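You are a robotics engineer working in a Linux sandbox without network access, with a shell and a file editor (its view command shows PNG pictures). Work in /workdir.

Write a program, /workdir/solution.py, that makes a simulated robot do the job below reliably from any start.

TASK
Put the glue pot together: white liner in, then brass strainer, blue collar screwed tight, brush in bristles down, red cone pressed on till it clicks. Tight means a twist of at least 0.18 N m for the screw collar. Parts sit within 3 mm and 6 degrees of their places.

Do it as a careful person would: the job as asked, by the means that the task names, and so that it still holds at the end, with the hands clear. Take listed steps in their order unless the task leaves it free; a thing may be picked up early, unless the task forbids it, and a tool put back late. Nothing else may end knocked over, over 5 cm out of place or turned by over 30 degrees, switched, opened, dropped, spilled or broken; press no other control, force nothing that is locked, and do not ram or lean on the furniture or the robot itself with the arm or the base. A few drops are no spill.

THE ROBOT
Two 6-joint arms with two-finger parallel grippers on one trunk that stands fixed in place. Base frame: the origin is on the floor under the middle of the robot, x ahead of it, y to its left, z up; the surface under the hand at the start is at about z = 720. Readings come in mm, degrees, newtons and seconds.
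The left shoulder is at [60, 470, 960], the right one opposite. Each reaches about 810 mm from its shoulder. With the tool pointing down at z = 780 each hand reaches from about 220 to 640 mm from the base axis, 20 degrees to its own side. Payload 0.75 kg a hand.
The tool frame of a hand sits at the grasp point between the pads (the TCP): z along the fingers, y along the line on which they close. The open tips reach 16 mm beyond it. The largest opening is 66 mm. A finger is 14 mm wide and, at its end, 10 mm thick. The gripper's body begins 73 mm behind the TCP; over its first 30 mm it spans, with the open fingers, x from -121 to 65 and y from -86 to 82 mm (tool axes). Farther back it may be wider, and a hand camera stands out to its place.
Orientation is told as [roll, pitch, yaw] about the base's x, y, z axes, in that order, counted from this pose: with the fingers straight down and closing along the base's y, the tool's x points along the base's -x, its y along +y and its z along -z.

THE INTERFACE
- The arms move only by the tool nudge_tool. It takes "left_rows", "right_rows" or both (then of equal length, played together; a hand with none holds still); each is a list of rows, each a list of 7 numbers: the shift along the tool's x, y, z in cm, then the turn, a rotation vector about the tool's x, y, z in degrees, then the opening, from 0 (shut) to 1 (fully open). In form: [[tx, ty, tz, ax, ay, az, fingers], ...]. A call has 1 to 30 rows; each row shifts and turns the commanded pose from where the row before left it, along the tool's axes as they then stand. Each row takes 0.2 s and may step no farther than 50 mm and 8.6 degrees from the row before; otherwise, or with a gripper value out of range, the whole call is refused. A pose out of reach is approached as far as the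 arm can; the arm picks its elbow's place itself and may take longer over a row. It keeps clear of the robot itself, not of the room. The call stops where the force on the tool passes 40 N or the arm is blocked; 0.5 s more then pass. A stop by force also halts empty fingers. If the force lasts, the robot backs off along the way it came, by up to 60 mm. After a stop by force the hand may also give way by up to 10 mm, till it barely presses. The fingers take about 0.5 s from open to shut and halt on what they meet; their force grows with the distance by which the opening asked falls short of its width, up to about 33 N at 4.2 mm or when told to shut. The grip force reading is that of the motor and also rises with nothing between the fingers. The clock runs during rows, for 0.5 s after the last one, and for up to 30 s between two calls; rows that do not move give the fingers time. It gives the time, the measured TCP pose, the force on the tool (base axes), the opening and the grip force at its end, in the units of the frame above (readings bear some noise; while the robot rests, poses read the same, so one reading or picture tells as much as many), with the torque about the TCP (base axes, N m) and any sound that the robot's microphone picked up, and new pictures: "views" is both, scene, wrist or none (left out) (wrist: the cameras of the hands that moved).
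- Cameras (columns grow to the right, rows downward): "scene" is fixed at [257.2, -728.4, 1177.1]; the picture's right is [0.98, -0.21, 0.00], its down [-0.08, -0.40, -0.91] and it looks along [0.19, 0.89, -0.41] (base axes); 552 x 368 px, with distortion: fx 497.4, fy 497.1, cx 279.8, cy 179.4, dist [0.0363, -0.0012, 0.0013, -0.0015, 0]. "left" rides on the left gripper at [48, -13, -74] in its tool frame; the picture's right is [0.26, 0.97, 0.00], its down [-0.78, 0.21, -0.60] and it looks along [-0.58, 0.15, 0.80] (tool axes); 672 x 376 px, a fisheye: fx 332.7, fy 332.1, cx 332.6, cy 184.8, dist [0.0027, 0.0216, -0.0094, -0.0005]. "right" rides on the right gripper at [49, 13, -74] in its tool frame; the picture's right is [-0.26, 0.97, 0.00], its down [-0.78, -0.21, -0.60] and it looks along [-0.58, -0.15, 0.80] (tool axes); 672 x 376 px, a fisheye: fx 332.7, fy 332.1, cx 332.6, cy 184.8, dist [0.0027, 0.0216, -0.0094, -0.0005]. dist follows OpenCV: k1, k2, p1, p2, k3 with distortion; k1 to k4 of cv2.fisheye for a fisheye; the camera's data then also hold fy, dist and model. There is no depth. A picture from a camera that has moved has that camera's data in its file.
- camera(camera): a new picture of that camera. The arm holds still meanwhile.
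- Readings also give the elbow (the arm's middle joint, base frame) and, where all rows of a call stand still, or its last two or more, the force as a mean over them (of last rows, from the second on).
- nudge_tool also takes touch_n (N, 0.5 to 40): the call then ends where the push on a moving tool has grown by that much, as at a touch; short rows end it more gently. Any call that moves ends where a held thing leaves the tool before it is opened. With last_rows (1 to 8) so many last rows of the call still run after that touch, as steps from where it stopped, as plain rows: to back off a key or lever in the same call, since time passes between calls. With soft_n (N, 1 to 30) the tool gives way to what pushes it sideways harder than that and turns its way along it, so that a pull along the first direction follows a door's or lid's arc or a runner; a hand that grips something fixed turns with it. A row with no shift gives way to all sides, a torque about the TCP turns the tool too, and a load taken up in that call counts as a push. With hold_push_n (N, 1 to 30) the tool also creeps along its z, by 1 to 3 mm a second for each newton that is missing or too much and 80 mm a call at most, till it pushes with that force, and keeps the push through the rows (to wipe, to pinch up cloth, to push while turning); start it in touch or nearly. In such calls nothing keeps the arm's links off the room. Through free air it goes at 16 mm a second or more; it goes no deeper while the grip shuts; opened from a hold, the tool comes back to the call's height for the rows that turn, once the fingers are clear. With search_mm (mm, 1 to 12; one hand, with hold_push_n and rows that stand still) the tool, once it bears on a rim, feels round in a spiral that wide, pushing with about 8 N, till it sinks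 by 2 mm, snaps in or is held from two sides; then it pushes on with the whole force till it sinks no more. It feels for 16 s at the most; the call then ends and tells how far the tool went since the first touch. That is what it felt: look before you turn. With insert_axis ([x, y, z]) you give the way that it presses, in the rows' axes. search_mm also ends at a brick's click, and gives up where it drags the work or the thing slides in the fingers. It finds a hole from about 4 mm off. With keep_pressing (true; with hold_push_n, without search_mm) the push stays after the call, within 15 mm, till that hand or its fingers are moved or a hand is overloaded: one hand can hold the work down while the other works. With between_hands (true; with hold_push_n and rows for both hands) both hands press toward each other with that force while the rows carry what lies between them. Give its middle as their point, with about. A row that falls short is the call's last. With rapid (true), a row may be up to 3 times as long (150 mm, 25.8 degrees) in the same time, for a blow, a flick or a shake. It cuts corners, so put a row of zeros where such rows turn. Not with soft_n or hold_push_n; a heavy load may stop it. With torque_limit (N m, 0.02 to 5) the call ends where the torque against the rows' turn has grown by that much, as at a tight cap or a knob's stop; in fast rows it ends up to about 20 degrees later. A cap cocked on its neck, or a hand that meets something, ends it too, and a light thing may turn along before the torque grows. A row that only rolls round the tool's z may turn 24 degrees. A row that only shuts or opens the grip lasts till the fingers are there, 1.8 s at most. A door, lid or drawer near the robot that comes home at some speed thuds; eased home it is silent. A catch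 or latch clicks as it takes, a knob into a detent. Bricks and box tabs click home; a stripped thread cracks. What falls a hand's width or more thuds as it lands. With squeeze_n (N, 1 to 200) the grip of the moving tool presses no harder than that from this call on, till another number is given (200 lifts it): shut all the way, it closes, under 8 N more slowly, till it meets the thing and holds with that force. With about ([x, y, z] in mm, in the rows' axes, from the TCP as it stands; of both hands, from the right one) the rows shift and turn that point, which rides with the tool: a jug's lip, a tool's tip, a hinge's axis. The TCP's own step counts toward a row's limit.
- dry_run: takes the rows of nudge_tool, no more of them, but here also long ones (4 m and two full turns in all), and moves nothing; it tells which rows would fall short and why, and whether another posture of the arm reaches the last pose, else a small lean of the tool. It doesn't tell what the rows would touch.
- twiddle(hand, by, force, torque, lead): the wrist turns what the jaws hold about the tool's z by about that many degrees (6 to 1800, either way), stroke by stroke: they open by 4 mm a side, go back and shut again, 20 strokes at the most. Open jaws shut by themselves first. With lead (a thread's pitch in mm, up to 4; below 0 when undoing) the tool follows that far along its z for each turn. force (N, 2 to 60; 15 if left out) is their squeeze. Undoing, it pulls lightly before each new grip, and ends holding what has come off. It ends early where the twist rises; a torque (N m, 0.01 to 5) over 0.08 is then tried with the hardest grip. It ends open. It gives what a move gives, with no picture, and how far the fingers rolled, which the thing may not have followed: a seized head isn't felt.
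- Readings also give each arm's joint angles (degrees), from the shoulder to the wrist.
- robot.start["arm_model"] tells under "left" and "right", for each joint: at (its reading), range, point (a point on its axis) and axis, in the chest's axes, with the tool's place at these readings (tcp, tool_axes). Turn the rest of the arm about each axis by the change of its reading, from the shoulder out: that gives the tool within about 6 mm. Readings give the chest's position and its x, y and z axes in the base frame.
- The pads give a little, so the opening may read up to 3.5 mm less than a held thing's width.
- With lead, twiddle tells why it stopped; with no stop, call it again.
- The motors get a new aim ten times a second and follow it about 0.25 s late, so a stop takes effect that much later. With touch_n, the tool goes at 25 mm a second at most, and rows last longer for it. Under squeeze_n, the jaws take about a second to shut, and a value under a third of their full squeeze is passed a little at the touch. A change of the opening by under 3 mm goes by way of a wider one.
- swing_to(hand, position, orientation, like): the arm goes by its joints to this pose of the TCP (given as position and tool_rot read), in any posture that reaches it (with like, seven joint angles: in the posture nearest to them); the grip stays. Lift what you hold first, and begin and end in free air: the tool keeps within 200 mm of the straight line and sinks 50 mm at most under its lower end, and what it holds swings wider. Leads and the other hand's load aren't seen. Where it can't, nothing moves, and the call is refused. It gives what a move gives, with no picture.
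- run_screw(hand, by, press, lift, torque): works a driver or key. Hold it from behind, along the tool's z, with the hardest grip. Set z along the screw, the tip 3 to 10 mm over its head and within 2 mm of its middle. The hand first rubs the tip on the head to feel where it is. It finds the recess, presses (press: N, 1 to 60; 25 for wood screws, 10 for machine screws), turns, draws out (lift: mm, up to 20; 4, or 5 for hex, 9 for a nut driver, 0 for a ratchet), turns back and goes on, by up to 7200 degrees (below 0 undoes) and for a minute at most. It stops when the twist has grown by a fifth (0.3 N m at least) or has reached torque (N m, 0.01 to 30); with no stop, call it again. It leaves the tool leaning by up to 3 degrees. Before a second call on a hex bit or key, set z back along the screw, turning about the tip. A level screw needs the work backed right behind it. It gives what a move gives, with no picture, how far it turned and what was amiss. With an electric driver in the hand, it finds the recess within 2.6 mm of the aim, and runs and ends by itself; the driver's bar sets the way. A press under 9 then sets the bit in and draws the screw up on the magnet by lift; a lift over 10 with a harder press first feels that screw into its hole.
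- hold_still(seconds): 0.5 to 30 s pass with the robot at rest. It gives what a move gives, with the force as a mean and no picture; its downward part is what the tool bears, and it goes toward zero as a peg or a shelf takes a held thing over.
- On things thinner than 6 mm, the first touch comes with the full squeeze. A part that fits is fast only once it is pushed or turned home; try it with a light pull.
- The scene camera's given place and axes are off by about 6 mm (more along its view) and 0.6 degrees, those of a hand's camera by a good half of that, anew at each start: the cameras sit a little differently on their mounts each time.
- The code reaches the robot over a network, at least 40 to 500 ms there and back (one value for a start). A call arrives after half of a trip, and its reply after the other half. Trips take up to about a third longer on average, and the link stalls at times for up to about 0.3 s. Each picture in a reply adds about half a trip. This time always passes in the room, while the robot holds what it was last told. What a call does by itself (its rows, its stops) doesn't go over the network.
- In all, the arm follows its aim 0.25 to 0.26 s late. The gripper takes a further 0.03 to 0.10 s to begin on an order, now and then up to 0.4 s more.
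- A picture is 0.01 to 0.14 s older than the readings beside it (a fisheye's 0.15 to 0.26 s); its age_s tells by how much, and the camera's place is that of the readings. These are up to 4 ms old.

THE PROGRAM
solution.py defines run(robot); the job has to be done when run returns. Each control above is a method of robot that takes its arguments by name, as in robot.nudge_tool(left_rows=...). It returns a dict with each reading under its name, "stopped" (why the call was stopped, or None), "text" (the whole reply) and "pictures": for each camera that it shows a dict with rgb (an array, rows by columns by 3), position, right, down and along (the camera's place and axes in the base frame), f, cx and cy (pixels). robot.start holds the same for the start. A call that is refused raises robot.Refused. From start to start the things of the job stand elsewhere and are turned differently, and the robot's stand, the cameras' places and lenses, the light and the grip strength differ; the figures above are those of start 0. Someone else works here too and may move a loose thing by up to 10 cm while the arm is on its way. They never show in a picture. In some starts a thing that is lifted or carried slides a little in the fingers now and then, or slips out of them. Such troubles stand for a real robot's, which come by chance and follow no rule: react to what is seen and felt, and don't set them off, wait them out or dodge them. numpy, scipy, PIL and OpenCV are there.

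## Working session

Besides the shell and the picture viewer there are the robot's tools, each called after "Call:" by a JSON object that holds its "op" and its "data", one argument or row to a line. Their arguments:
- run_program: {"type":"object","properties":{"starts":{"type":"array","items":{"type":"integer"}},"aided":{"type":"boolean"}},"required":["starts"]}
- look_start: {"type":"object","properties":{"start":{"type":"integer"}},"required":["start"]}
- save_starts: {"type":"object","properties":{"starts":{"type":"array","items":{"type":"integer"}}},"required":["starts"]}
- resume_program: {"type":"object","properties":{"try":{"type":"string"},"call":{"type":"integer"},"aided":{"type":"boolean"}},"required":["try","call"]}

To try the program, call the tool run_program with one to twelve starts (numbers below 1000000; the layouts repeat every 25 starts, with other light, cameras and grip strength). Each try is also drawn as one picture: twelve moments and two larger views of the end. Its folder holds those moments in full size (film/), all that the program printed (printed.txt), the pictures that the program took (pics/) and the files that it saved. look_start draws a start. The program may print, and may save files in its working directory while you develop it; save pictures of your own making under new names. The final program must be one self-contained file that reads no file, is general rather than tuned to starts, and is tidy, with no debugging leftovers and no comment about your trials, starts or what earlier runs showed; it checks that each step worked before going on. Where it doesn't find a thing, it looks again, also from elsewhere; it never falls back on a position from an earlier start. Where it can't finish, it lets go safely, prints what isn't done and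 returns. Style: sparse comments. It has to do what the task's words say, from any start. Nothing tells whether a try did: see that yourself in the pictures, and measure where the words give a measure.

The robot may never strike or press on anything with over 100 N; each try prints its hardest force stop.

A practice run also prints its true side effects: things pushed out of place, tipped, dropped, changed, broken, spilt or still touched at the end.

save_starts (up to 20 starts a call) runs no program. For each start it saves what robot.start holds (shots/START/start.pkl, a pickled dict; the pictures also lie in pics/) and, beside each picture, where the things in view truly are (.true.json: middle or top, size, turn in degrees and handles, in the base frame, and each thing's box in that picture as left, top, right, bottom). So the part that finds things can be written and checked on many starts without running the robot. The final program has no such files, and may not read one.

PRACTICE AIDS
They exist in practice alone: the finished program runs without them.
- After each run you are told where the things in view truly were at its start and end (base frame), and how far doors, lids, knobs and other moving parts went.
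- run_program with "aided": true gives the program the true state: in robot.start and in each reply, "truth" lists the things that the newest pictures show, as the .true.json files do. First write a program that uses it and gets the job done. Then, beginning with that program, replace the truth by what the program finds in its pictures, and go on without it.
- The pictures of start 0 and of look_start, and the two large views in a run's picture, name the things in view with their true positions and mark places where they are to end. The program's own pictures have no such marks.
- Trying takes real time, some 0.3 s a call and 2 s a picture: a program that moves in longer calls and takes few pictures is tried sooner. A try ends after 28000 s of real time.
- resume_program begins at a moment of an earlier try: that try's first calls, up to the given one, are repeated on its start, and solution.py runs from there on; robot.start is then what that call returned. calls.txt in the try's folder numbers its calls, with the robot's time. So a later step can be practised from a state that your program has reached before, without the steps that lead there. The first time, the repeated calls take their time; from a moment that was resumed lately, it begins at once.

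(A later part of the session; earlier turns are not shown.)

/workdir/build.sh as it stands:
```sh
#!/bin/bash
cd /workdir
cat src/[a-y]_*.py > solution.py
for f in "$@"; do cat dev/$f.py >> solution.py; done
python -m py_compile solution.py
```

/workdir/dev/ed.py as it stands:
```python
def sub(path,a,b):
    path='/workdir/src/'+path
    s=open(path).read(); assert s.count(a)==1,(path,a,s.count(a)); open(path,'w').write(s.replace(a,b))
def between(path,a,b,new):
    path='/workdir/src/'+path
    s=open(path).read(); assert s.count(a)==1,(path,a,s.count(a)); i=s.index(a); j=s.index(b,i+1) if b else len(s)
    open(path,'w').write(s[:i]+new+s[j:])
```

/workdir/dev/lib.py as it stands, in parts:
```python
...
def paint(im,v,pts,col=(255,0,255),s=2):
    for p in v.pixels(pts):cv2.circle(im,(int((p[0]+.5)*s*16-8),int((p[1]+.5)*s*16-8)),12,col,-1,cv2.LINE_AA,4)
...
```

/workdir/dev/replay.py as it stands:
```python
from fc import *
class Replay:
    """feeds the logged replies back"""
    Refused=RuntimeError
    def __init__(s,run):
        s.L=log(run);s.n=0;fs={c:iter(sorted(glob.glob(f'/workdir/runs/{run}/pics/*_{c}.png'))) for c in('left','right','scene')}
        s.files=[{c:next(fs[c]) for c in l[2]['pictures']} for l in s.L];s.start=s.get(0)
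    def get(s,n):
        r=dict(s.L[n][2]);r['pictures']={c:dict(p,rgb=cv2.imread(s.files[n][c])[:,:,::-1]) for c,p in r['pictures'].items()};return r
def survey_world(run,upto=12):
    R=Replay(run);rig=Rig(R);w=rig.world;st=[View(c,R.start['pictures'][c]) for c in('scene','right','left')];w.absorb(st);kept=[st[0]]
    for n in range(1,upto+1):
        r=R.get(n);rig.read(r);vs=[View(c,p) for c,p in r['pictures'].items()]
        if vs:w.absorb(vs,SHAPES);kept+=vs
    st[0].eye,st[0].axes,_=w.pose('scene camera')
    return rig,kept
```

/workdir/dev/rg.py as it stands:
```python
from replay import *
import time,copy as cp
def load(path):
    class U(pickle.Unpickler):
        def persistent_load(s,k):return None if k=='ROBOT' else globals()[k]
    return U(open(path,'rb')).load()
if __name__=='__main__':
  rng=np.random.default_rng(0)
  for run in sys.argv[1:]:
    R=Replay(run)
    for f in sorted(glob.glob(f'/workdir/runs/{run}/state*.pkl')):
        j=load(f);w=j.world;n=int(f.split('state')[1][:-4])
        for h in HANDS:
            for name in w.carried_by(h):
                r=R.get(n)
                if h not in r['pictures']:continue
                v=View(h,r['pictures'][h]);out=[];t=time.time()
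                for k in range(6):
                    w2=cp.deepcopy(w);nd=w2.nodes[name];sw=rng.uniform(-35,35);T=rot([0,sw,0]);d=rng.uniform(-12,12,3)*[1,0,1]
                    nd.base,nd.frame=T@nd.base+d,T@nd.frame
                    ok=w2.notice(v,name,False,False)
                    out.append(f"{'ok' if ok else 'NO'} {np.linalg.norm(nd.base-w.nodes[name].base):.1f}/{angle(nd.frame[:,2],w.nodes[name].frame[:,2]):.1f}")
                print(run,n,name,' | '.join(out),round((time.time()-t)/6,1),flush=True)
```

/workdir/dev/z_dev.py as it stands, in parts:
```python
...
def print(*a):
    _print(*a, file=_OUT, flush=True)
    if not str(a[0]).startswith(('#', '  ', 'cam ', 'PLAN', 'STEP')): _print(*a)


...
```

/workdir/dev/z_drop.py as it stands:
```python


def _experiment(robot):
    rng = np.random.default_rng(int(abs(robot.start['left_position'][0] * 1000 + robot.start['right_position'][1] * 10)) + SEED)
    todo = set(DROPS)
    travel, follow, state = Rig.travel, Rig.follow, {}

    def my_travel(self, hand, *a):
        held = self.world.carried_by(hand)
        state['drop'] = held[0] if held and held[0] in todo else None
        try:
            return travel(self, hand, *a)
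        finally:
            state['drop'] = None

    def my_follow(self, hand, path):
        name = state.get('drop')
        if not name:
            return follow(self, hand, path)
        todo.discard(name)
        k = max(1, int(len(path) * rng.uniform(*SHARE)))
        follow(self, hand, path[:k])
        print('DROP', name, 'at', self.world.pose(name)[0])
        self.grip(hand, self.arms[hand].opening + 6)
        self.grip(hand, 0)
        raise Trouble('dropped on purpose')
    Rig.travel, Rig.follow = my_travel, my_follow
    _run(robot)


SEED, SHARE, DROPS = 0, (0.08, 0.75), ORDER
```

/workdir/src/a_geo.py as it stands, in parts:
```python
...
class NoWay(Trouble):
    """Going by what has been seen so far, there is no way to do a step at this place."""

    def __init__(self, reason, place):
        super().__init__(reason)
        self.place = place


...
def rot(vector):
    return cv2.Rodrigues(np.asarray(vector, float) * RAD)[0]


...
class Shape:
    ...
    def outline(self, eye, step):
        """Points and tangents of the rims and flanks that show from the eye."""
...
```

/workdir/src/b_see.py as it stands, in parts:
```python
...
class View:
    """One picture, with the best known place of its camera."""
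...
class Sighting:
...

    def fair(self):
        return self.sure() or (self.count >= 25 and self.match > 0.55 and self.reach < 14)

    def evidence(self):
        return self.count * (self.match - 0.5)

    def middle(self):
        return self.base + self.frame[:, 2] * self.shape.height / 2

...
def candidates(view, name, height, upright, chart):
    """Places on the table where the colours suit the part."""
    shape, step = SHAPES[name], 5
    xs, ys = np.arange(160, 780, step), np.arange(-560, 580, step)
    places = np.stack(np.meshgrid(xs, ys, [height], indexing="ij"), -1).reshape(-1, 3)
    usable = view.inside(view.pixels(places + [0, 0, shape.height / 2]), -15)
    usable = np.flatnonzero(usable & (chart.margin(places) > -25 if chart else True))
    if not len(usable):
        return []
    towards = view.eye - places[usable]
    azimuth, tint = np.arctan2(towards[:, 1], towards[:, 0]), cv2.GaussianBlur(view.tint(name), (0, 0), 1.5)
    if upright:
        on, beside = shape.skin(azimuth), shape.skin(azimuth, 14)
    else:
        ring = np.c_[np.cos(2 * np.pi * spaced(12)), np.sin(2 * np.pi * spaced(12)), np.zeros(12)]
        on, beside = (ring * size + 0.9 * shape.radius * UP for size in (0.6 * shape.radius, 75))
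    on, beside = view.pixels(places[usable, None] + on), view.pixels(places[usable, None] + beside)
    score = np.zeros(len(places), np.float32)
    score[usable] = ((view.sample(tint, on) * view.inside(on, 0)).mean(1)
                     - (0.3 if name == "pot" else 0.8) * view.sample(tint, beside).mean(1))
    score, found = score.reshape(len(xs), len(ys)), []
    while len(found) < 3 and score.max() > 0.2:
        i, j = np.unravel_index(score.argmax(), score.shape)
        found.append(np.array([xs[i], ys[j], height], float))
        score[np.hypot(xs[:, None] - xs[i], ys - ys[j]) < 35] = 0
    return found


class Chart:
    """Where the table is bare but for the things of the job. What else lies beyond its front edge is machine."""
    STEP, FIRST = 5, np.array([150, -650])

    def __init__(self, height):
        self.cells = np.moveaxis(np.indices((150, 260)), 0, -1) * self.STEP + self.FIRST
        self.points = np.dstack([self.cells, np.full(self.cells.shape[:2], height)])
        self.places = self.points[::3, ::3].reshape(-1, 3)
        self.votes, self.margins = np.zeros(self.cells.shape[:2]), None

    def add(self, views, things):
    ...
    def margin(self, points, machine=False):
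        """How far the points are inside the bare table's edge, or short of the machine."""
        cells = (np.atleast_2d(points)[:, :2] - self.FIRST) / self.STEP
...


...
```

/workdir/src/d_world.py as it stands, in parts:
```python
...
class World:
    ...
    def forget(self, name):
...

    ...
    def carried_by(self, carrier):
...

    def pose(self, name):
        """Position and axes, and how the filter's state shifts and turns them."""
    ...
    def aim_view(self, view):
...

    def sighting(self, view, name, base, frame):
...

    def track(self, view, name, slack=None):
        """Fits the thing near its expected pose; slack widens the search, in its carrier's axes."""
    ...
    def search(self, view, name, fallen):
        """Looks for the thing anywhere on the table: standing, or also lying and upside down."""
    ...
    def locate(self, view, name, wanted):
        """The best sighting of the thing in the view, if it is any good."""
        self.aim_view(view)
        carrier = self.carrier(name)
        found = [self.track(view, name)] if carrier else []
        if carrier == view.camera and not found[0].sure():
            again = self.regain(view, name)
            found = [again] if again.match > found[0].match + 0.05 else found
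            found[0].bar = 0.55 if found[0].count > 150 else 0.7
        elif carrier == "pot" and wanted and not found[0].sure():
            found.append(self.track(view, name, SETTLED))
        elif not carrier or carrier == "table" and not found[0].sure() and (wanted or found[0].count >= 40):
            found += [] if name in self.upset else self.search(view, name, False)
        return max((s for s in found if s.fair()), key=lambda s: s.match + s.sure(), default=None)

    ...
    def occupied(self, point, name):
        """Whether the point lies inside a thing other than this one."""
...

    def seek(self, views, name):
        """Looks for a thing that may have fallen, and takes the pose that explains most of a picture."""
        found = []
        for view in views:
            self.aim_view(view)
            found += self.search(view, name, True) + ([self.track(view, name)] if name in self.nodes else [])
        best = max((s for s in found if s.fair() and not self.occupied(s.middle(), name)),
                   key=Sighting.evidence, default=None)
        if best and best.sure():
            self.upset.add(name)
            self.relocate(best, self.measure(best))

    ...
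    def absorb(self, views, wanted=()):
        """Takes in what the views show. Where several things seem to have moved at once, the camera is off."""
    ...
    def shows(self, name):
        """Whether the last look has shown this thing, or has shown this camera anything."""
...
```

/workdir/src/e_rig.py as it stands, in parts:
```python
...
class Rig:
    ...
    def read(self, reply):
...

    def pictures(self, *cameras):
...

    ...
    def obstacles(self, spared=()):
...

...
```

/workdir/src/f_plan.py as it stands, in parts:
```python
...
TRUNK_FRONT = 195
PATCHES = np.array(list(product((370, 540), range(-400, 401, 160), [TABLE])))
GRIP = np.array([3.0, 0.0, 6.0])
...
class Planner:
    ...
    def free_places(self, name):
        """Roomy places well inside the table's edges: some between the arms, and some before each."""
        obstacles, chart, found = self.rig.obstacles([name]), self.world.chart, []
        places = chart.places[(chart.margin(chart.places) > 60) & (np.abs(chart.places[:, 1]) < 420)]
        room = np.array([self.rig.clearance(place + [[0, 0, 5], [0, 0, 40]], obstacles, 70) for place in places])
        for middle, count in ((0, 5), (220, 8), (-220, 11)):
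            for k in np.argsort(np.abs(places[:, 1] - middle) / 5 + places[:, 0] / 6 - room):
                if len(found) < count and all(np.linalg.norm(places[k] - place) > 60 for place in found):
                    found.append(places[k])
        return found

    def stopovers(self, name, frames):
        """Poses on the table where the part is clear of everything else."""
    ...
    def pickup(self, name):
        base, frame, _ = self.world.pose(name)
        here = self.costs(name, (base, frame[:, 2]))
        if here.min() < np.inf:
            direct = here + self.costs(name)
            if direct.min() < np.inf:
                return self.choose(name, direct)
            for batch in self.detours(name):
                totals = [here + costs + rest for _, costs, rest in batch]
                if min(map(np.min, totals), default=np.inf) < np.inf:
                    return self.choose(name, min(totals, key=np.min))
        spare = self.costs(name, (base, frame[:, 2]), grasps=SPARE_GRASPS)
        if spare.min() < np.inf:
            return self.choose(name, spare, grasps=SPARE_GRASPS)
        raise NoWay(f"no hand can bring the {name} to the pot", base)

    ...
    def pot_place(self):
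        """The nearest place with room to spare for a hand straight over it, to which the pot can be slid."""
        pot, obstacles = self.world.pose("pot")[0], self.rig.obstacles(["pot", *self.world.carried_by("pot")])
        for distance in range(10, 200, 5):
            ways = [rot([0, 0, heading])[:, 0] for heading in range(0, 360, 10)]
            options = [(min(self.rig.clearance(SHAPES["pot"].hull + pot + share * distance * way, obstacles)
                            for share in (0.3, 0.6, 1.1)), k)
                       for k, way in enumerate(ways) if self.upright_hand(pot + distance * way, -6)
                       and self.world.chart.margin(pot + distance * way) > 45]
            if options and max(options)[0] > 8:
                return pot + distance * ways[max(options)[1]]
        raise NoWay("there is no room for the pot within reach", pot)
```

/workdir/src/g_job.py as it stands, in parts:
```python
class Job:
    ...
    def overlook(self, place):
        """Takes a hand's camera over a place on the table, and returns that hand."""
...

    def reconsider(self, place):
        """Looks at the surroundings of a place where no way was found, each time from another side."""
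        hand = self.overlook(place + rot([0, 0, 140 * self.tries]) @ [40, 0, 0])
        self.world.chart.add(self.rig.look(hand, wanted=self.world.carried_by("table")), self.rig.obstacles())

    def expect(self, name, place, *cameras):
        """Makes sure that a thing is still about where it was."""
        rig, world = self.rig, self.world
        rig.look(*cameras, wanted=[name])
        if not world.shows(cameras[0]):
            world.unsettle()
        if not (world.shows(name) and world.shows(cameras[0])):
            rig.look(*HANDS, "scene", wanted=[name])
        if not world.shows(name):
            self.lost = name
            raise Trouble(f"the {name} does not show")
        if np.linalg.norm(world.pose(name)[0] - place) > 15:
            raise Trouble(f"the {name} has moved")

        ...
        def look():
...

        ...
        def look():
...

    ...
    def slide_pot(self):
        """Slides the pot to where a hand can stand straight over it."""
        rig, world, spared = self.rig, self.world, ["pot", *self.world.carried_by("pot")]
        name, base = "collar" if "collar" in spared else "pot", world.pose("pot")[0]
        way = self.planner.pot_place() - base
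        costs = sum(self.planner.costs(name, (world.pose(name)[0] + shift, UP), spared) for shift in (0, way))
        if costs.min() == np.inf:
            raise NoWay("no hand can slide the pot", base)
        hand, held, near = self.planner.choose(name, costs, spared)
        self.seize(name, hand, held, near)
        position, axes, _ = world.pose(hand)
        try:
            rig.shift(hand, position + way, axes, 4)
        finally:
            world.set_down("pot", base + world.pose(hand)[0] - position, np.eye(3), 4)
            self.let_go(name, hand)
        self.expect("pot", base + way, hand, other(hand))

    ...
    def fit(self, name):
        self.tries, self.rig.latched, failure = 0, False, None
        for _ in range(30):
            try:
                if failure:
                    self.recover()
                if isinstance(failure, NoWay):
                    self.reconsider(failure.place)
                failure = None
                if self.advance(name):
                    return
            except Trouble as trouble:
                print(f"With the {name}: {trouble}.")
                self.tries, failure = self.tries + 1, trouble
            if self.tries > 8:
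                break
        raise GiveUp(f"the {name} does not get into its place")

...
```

```bash
cd /workdir/dev && cat > rp.py <<'E'
# rp.py RUN STATE [pictures...]: replays the looks after a saved state through the current code
from rg import *
def show(ims,cols=2):
    while len(ims)%cols:ims.append(0*ims[0])
    h=max(i.shape[0] for i in ims);w=max(i.shape[1] for i in ims)
    ims=[cv2.copyMakeBorder(i,0,h-i.shape[0],0,w-i.shape[1],0) for i in ims]
    cv2.imwrite('/tmp/o.png',np.vstack([np.hstack(ims[k:k+cols]) for k in range(0,len(ims),cols)]))
if __name__=='__main__':
    run,st=sys.argv[1:3];R=Replay(run);j=load(f'/workdir/runs/{run}/state{st}.pkl');w=j.world;ims=[]
    w.forget('liner');w.upset.add('liner')
    for n in range(int(st)+1,42):
        r=R.get(n);j.rig.read(r);vs=[View(c,p) for c,p in r['pictures'].items()]
        if not vs or n<27:continue
        for v in vs:
            if (n,v.camera) in((30,'left'),(34,'left'),(40,'left'),(41,'scene')):
                w.aim_view(v);s=w.track(v,'liner',[3,3,1,2,2,5]);print(n,v.camera,s.count,s.match,s.colour,s.base-w.pose('liner')[0])
                im=big(v,1);paint(im,v,s.outline()[0],s=1);ims.append(im)
        if n<41:w.absorb(vs,['liner'])
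    show(ims)
E
OMP_NUM_THREADS=1 python rp.py 033_start75 22
```

```text
30 left 257 0.6695118963945694 0.8675085306167603 [ 0.63 -0.64  0.86]
34 left 408 0.6680736457364035 0.9180115461349487 [-0.23 -0.16  0.84]
40 left 478 0.6676134918235181 0.7016335725784302 [-0.18 -0.07 -0.42]
41 scene 13 1.0 0.5 [ 0.48  0.6  -0.11]
```

View /tmp/o.png

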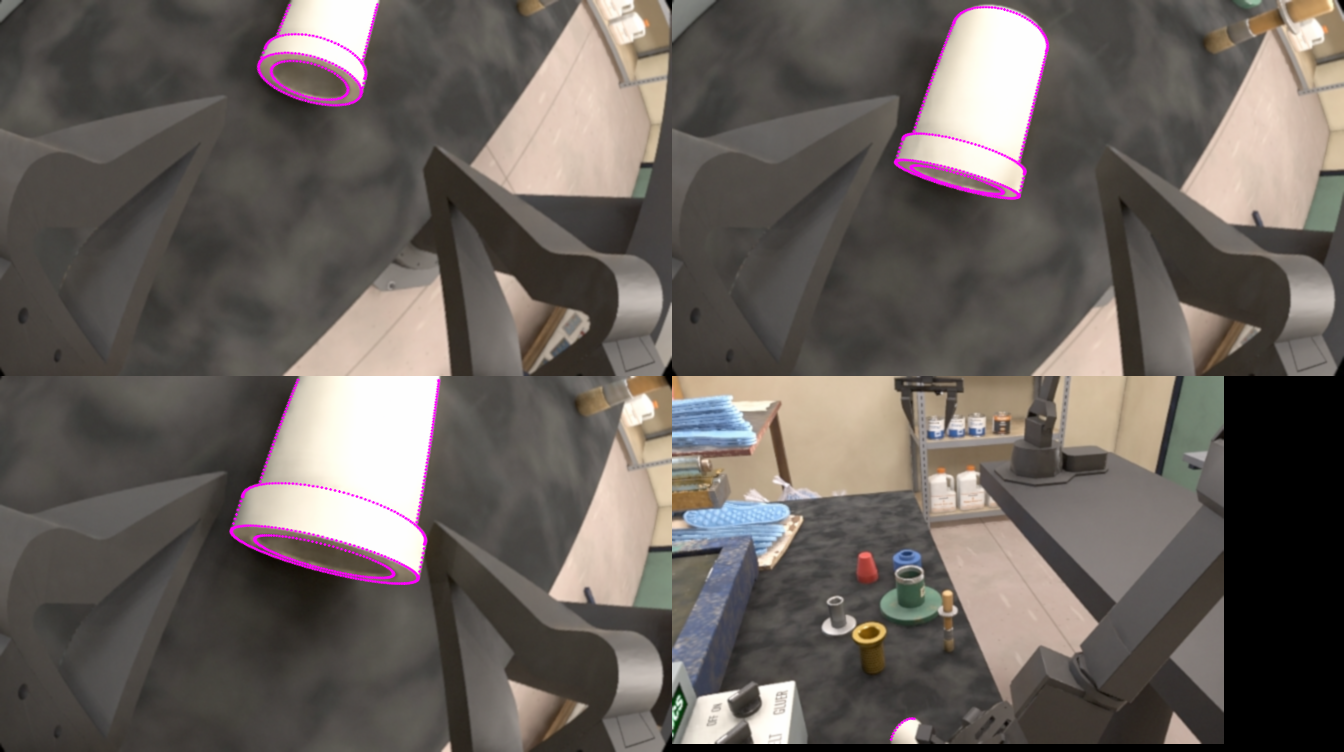

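```bash
cd /workdir && python - <<'E'
import pickle
L=pickle.load(open('runs/033_start76/log.pkl','rb'))
last=None
for n,(_,_,r) in enumerate(L):
    for t in r.get('truth') or []:
        if t['name']=='pot brush' and n>195: print(n,t['centre'],t['tilt'],end=' | ')
E
echo; grep -n -A8 "DROP brush" runs/033_start76/debug.txt | cut -c1-250
```

```text
196 [329.0, -109.0, 777.0] 0 | 197 [329.0, -109.0, 777.0] 0 | 198 [329.0, -109.0, 777.0] 0 | 199 [329.0, -109.0, 777.0] 0 | 200 [329.0, -109.0, 777.0] 0 | 201 [329.0, -109.0, 777.0] 0 | 202 [329.0, -109.0, 777.0] 0 | 203 [329.0, -109.0, 777.0] 0 | 204 [329.0, -109.0, 777.0] 0 | 205 [329.0, -109.0, 777.0] 0 | 206 [329.0, -109.0, 777.0] 0 | 207 [329.0, -109.0, 777.0] 0 | 208 [329.0, -109.0, 777.0] 0 | 209 [329.0, -109.0, 777.0] 0 | 210 [329.0, -109.0, 777.0] 0 | 211 [329.0, -109.0, 777.0] 0 | 212 [329.0, -109.0, 777.0] 0 | 213 [329.0, -109.0, 777.0] 0 | 214 [329.0, -109.0, 777.0] 0 | 215 [329.0, -109.0, 777.0] 0 | 216 [329.0, -109.0, 777.0] 0 | 217 [330.0, -110.0, 801.0] 0 | 218 [330.0, -109.0, 801.0] 0 | 219 [358.0, -17.0, 949.0] 0 | 220 [297.0, -64.0, 734.0] 85 | 221 [186.0, -19.0, 59.0] 85 | 222 [186.0, -19.0, 59.0] 85 | 226 [186.0, -19.0, 59.0] 85 | 227 [186.0, -19.0, 59.0] 85 | 228 [186.0, -19.0, 59.0] 85 | 229 [186.0, -19.0, 59.0] 85 | 234 [186.0, -19.0, 59.0] 85 | 235 [186.0, -19.0, 59.0] 85 | 239 [186.0, -19.0, 59.0] 85 | 240 [186.0, -19.0, 59.0] 85 | 243 [186.0, -19.0, 59.0] 85 | 244 [186.0, -19.0, 59.0] 85 | 247 [186.0, -19.0, 59.0] 85 | 248 [186.0, -19.0, 59.0] 85 | 
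439:DROP brush at [353.2 -13.9 894.2]
440-#220 t800.2 nudge r n2  p[357.7 -10.3 995.3] F[ -5.3 -10.1  -3.1] Tz-0.01 op20.9/0.1 ['heard: thud']
441-#221 t801.5 nudge r n2  p[357.7 -10.1 995.4] F[-4.3 -6.3 -1.2] Tz0.05 op0.0/22.5 ['heard: thud, thud']
442-With the brush: dropped on purpose.
443-#222 t807.5 nudge r n25  p[357.5  -9.7 995. ] F[-1.1 -2.3 -0.3] Tz-0.01 op65.9/0.0 
444-STEP find brush
445-    see #223 l:pot(146,0.84,0.6) l:col(125,0.94,0.8) l:hol(96,0.87,0.7) r:pot(25,0.96,1.4) r:col(161,0.90,2.7) r:hol(129,0.92,0.9) s:pot(139,0.87,1.3) s:col(115,0.91,0.7) s:con(41,1.00,18.3) s:hol(101,0.87,1.3) STRAY18.4 s:con(41,1.00,1.4)
446-        pot*[356.   36.1 721.6][-0.1  0.2] T[ 3.  -2.2 -1.1]t0y-81 | col*[356.1  36.2 790.7][-0.4  0.3] at[ 0.2 -0.1 69.1] T[ 3.  -2.3 -0.5]t0y-68
447-#224 t823.7 nudge r n25  p[ 359.8 -376.6  981.1] F[7.2 1.1 1.3] Tz0.05 op65.9/0.1 
```

```bash
cd /workdir && cat > dev/e1.py <<'E'
from ed import *
sub('b_see.py','''    def fair(self):
''','''    def relax(self):
        """Asks less of a close view, in which glare may hide the inner rims."""
        self.bar = 0.55 if self.count > 150 else 0.7

    def fair(self):
''')
sub('d_world.py','''            found[0].bar = 0.55 if found[0].count > 150 else 0.7
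''','''            found[0].relax()
''')
sub('d_world.py','''        best = max((s for s in found if s.fair() and not self.occupied(s.middle(), name)),
''','''        for sighting in found:
            sighting.relax()
        best = max((s for s in found if s.fair() and not self.occupied(s.middle(), name)),
''')
sub('d_world.py','''        return found

    def accept''','''        return [s for s in found if not self.chart or self.chart.margin(s.middle()) > -15]

    def accept''')
sub('b_see.py','''np.arange(-560, 580, step)''','''np.arange(-700, 700, step)''')
sub('b_see.py','''np.array([150, -650])''','''np.array([150, -750])''')
sub('b_see.py','''np.indices((150, 260))''','''np.indices((150, 300))''')
sub('f_plan.py','''range(-400, 401, 160)''','''range(-560, 561, 160)''')
sub('a_geo.py','''there is no way to do a step at this place."""

    def __init__(self, reason, place):
        super().__init__(reason)
        self.place = place
''','''there is no way to do a step with this thing."""

    def __init__(self, reason, thing):
        super().__init__(reason)
        self.thing = thing
''')
sub('f_plan.py','''to the pot", base)''','''to the pot", name)''')
sub('f_plan.py','''within reach", pot)''','''within reach", "pot")''')
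sub('g_job.py','''slide the pot", base)''','''slide the pot", "pot")''')
sub('g_job.py','''failure.place''','''failure.thing''')
between('g_job.py','    def reconsider','    def expect','''    def reconsider(self, name):
        """Looks at a thing for which no way was found, and at its surroundings, each time from another side."""
        rig, world = self.rig, self.world
        hand = self.overlook(world.pose(name)[0] + rot([0, 0, 140 * self.tries]) @ [40, 0, 0])
        world.chart.add(rig.look(hand, wanted=world.carried_by("table")), rig.obstacles())
        if not world.shows(name):
            self.lost = name

''')
E
cd dev && python e1.py && cd .. && ./build.sh && python dev/unused.py; cat dev/sk2.py | head -40
```

```text
unused def run
# sk2.py RUN CALL NAME CAM: lists and draws the hypotheses of a seek
from dr import *
run,call,name,cam=sys.argv[1],int(sys.argv[2]),sys.argv[3],sys.argv[4]
st=max(int(f.split('state')[1][:-4]) for f in glob.glob(f'/workdir/runs/{run}/state*.pkl') if int(f.split('state')[1][:-4])<call)
R=Replay(run);j=load(f'/workdir/runs/{run}/state{st}.pkl');w=j.world;w.upset=set()
for n in range(st+1,call+1):
    r=R.get(n);j.rig.read(r);vs=[View(c,p) for c,p in r['pictures'].items()]
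    if vs and n<call:
        w.forget(name);w.upset.add(name);w.absorb(vs)
w.forget(name);v=[v for v in vs if v.camera==cam][0];w.aim_view(v)
F=sorted(w.search(v,name,True),key=lambda s:-s.evidence());ims=[]
T=[t for t in r['truth'] if name in t['name']];print([(t['centre'],t['tilt']) for t in T])
for s in F[:8]:print(s.count,round(s.match,2),round(s.colour,2),round(s.evidence()),s.base+s.frame[:,2]*s.shape.height/2,s.frame[:,2])
c=v.pixels(F[0].base+F[0].frame[:,2]*F[0].shape.height/2)*2
for s in F[:3]:
    im=big(v);dots(im,v,s.outline()[0],(0,0,255));ims.append(cv2.getRectSubPix(im,(400,400),tuple(map(float,c))))
ims.append(cv2.getRectSubPix(big(v),(400,400),tuple(map(float,c))))
cv2.imwrite('/tmp/o.png',np.hstack(ims))
```

```bash
cd /workdir/dev && grep -h "lin\*" ../runs/033_start72/debug.txt | tail -2 | cut -c1-200; cat > t1.py <<'E'
from rg import *
for run,st,calls in(('033_start75',22,[41]),('033_start72',26,None)):
    fs=sorted(glob.glob(f'/workdir/runs/{run}/state*.pkl'));st=int(fs[0].split('state')[1][:-4])
    R=Replay(run);j=load(fs[0]);w=j.world;w.chart.FIRST=np.array([150,-650]);chart=w.chart
    w.forget('liner')
    for n in range(st+1,len(R.L)):
        r=R.get(n);j.rig.read(r)
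        if 'scene' in r['pictures']:
            v=View('scene',r['pictures']['scene']);w.aim_view(v)
            class C:
                def margin(s,p):return chart.margin(p)+(1000 if np.ndim(p)==1 else 0)
            w.chart=C()
            for s in sorted(w.search(v,'liner',True),key=lambda s:-s.evidence())[:3]:print(run,n,s.middle(),s.count,round(s.match,2),round(s.colour,2),chart.margin(s.middle()))
E
OMP_NUM_THREADS=1 python t1.py
```

```text
        pot*[387.3  59.4 721.1][0. 0.] T[-4.3  2.6 -0.6]t0y-87 | lin*[421.5 232.9 747.5][-0.1  0.4] in[ 2.8 -0.1 68.1][  0.3  -0.1 -57.3] T[-3.4  1.8 -0.7]t0y-30
        pot*[387.6  59.5 721.2][0. 0.] T[-4.6  2.4 -0.7]t0y-87 | lin*[ 627.3 -229.   743.2][46.1 34. ] T[-184.7  856.1    0.7]t87y-142
033_start75 27 [ 732.54 -343.99  745.43] 72 0.67 0.58 [-8.83]
033_start75 27 [ 735.62 -349.01  745.15] 67 0.56 0.67 [-14.06]
033_start75 27 [ 735.   -353.17  744.03] 57 0.56 0.65 [-16.6]
033_start75 31 [ 740.61 -376.83  740.83] 71 0.73 0.51 [-26.61]
033_start75 31 [ 732.27 -342.97  744.99] 72 0.67 0.58 [-8.26]
033_start75 31 [ 735.57 -354.71  743.51] 57 0.64 0.65 [-18.17]
033_start75 35 [ 740.58 -376.84  740.8 ] 71 0.74 0.51 [-26.58]
033_start75 35 [ 726.02 -404.52  741.48] 55 0.62 0.57 [-16.72]
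033_start75 35 [ 737.57 -368.96  742.92] 56 0.56 0.61 [-22.57]
033_start75 38 [ 732.87 -344.85  745.2 ] 72 0.69 0.57 [-9.38]
033_start75 38 [ 734.98 -353.34  743.88] 57 0.61 0.64 [-16.72]
033_start75 38 [ 735.58 -349.06  745.16] 67 0.58 0.66 [-14.05]
033_start75 41 [ 740.5  -376.61  741.25] 71 0.73 0.5 [-26.44]
033_start75 41 [ 732.59 -344.28  745.38] 72 0.7 0.57 [-8.97]
033_start75 41 [ 735.56 -349.17  745.11] 67 0.59 0.67 [-14.1]
033_start72 30 [265.36 -44.82 741.16] 104 0.65 0.55 [5.36]
033_start72 30 [452.08 676.93 745.85] 53 0.68 0.92 [-26.37]
033_start72 30 [453.77 675.46 742.82] 57 0.65 0.99 [-27.48]
```

```bash
cd /workdir && awk '/dropped on purpose/{c=1} c==1' runs/033_start72/debug.txt | head -12 | cut -c1-330; cat > dev/t2.py <<'E'
# true first sightings after a find
import re,glob
for d in sorted(glob.glob('/workdir/runs/03[0-3]_*'))+sorted(glob.glob('/workdir/runs/029_*')):
    L=open(d+'/debug.txt').read().split('\n')
    for i,l in enumerate(L):
        if l.startswith('STEP find'):
            n=l.split()[2][:3];k=0
            for j in range(i+1,len(L)):
                if L[j].startswith('STEP') or L[j].startswith('With'):break
                if L[j].startswith('    see'):
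                    k+=1;m=re.findall(r'(\w):'+n+r'\((\d+),([\d.]+)',L[j]);t=re.findall(n+r'\*.*?(T\[.*?\]t\d+)',L[j+1])
                    if m:print(d[-11:],n,'look',k,m[0],t)
E
python dev/t2.py
```

```text
With the liner: dropped on purpose.
#29 t116.4 nudge l n25  p[419.3 164.8 918.7] F[-3.   1.7  0.3] Tz0.0 op65.8/0.1 
STEP find liner
    see #30 l:lin(107,0.71,1.5) l:pot(286,0.85,1.0) l:lin(107,0.69,0.4) l:col(82,0.96,1.2) l:con(86,0.96,0.9) l:hol(163,0.94,1.1) r:pot(203,0.75,0.7) r:col(137,0.84,0.9) r:bru(74,0.85,2.1) r:con(28,0.99,2.7) r:hol(77,0.73,2.0) s:pot(232,0.91,1.8) s:str(89,0.80,0.7) s:col(133,0.97,1.6) s:bru(75,0.88,1.2) s:con(35,1.00,1.4) s:hol(
        pot*[387.6  59.5 721.2][0. 0.] T[-4.6  2.4 -0.7]t0y-87 | lin*[ 627.3 -229.   743.2][46.1 34. ] T[-184.7  856.1    0.7]t87y-142
With the liner: no hand can bring the liner to the pot.
#31 t134.7 nudge l n18  p[353.8 373.  985.2] F[ 7.  -0.7  0.7] Tz-0.04 op65.8/0.1 
#32 t141.5 nudge r n30  p[ 555.5 -245.4  980. ] F[-14.   -5.5  -4.9] Tz0.03 op65.9/0.1 
#33 t143.8 nudge r n8  p[ 562.5 -230.4  968.7] F[-14.2  -6.8  -3.5] Tz0.01 op65.9/0.1 
    see #34 r:hol(111,0.86,1.3)
        pot?[388.1  59.8 721.2][0.  0.1] T[-5.1  2.1 -0.7]t0y-87
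With the liner: no hand can bring the liner to the pot.
030_start48 str look 1 ('r', '138', '0.89') ['T[ 0.5 -0.5  0.9]t84']
031_start64 str look 1 ('l', '279', '0.89') ['T[6.9 0.1 1. ]t0']
032_start69 lin look 1 ('s', '51', '0.91') ['T[5.7 2.6 0.6]t87']
032_start69 str look 1 ('s', '60', '0.87') ['T[ 3.6  2.7 -0.1]t0']
032_start69 col look 1 ('s', '81', '0.93') ['T[4.3 2.3 0.4]t0']
032_start69 bru look 1 ('s', '59', '0.74') ['T[2.5 3.8 0.5]t85']
032_start69 con look 1 ('r', '77', '0.96') ['T[5.2 2.9 2.2]t101']
032_start70 lin look 1 ('l', '86', '0.93') ['T[-3.6  4.6 -9.9]t87']
032_start70 str look 1 ('l', '170', '0.77') ['T[-7.7  2.  -0.3]t0']
032_start70 col look 1 ('l', '207', '0.93') ['T[-4.3  2.5 -0.2]t0']
032_start70 bru look 1 ('s', '72', '0.89') ['T[-4.9  3.4  0.2]t85']
032_start70 con look 1 ('s', '52', '1.00') ['T[-4.2  3.9 -0.8]t101']
032_start71 lin look 1 ('s', '65', '0.88') ['T[ 3.1  1.5 -0.7]t87']
032_start71 str look 1 ('s', '73', '0.80') ['T[2.7 0.3 1. ]t0']
032_start71 col look 1 ('s', '125', '0.94') ['T[ 0.6 -0.4  0.7]t0']
032_start71 bru look 1 ('s', '79', '0.89') ['T[-0.6 -1.4  1.6]t0']
032_start71 con look 2 ('l', '139', '1.00') ['T[ 2.7 -0.6  0.7]t101']
032_start72 lin look 1 ('l', '160', '0.74') ['T[-1.3  1.4 -4.7]t87']
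032_start73 lin look 1 ('r', '113', '0.82') ['T[-1.4 -0.9 -0.8]t87']
032_start73 str look 1 ('s', '102', '0.87') ['T[ 1.  -0.2 -0.6]t84']
032_start73 str look 1 ('s', '93', '0.88') ['T[ 1.7 -0.  -1.2]t180']
032_start73 col look 1 ('s', '80', '0.89') ['T[ 4.7 -0.8 -1.3]t0']
032_start73 bru look 1 ('r', '83', '0.84') ['T[ 4.7 -2.4 -1. ]t85']
032_start73 con look 1 ('r', '155', '0.94') ['T[ 2.9  1.6 -1.8]t180']
032_start74 lin look 2 ('l', '128', '0.82') ['T[4.1 0.6 1.3]t87']
032_start74 str look 3 ('r', '99', '0.83') ['T[2.4 0.6 2.3]t84']
033_start72 lin look 1 ('l', '151', '0.91') ['T[-3.1  2.6 -0.1]t0']
033_start72 lin look 1 ('l', '107', '0.71') ['T[-184.7  856.1    0.7]t87']
033_start74 lin look 1 ('s', '90', '1.00') ['T[3.4 0.1 0.9]t0']
033_start74 str look 1 ('s', '104', '0.80') ['T[4.  0.6 1.1]t0']
033_start74 str look 2 ('r', '69', '0.83') ['T[ 3.8 -0.3  1.9]t84']
033_start74 col look 1 ('l', '110', '0.91') ['T[4.1 0.7 1. ]t0']
033_start74 bru look 1 ('s', '75', '0.98') ['T[ 4.1 -0.4  1.6]t0']
033_start74 con look 1 ('s', '43', '0.98') ['T[3.  0.9 1. ]t0']
033_start75 lin look 1 ('r', '52', '0.89') ['T[ 1.3 -0.1  0.4]t87']
033_start76 lin look 1 ('l', '176', '0.84') ['T[ 2.8 -2.6 -0.2]t87']
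033_start76 str look 1 ('l', '143', '0.86') ['T[ 4.5 -1.4  2.2]t84']
033_start76 col look 1 ('s', '104', '0.96') ['T[ 4.7 -2.2 -0.2]t0']
033_start77 lin look 1 ('l', '178', '0.92') ['T[-3.4 -0.5  1. ]t0']
033_start77 str look 1 ('l', '265', '0.87') ['T[-3.1 -2.2  1.1]t0']
033_start77 col look 1 ('s', '136', '0.96') ['T[-3.8  0.6  0.9]t0']
033_start77 bru look 1 ('s', '77', '0.94') ['T[-3.3 -2.3  1.3]t0']
033_start77 con look 1 ('r', '67', '0.88') ['T[-2.8 -1.   1.1]t101']
033_start78 lin look 1 ('l', '127', '0.83') ['T[ 1.8 -1.  -1.4]t87']
033_start78 str look 1 ('l', '66', '0.83') ['T[-0.7 -1.1  1.6]t84']
033_start78 col look 1 ('s', '116', '0.88') ['T[-1.6 -0.   0.8]t0']
033_start78 bru look 1 ('s', '71', '0.95') ['T[-0.2 -1.2  1. ]t0']
033_start78 con look 1 ('l', '60', '0.81') ['T[-0.7 -0.4  0.8]t101']
029_start44 str look 1 ('r', '54', '0.82') ['T[5.4 1.7 0.6]t0']
```

```bash
cd /workdir && cat > dev/e1.py <<'E'
from ed import *
between('b_see.py','    def relax(self)','    def fair','')
sub('d_world.py','''            found[0].relax()
''','''            found[0].bar = 0.55 if found[0].count > 150 else 0.7
''')
sub('d_world.py','''        for sighting in found:
            sighting.relax()
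''','''        # A small outline may match by chance; in a large one, glare may hide the inner rims.
        for sighting in found:
            sighting.bar = np.interp(sighting.count, (120, 220), (0.78, 0.55))
''')
E
cd dev && python e1.py && cd .. && ./build.sh && python dev/unused.py; sed -i 's/^SEED, SHARE, DROPS = .*/SEED, SHARE, DROPS = 1, (0.08, 0.75), ORDER/' dev/z_drop.py; ./build.sh z_dev z_drop
```

```text
unused def run
```

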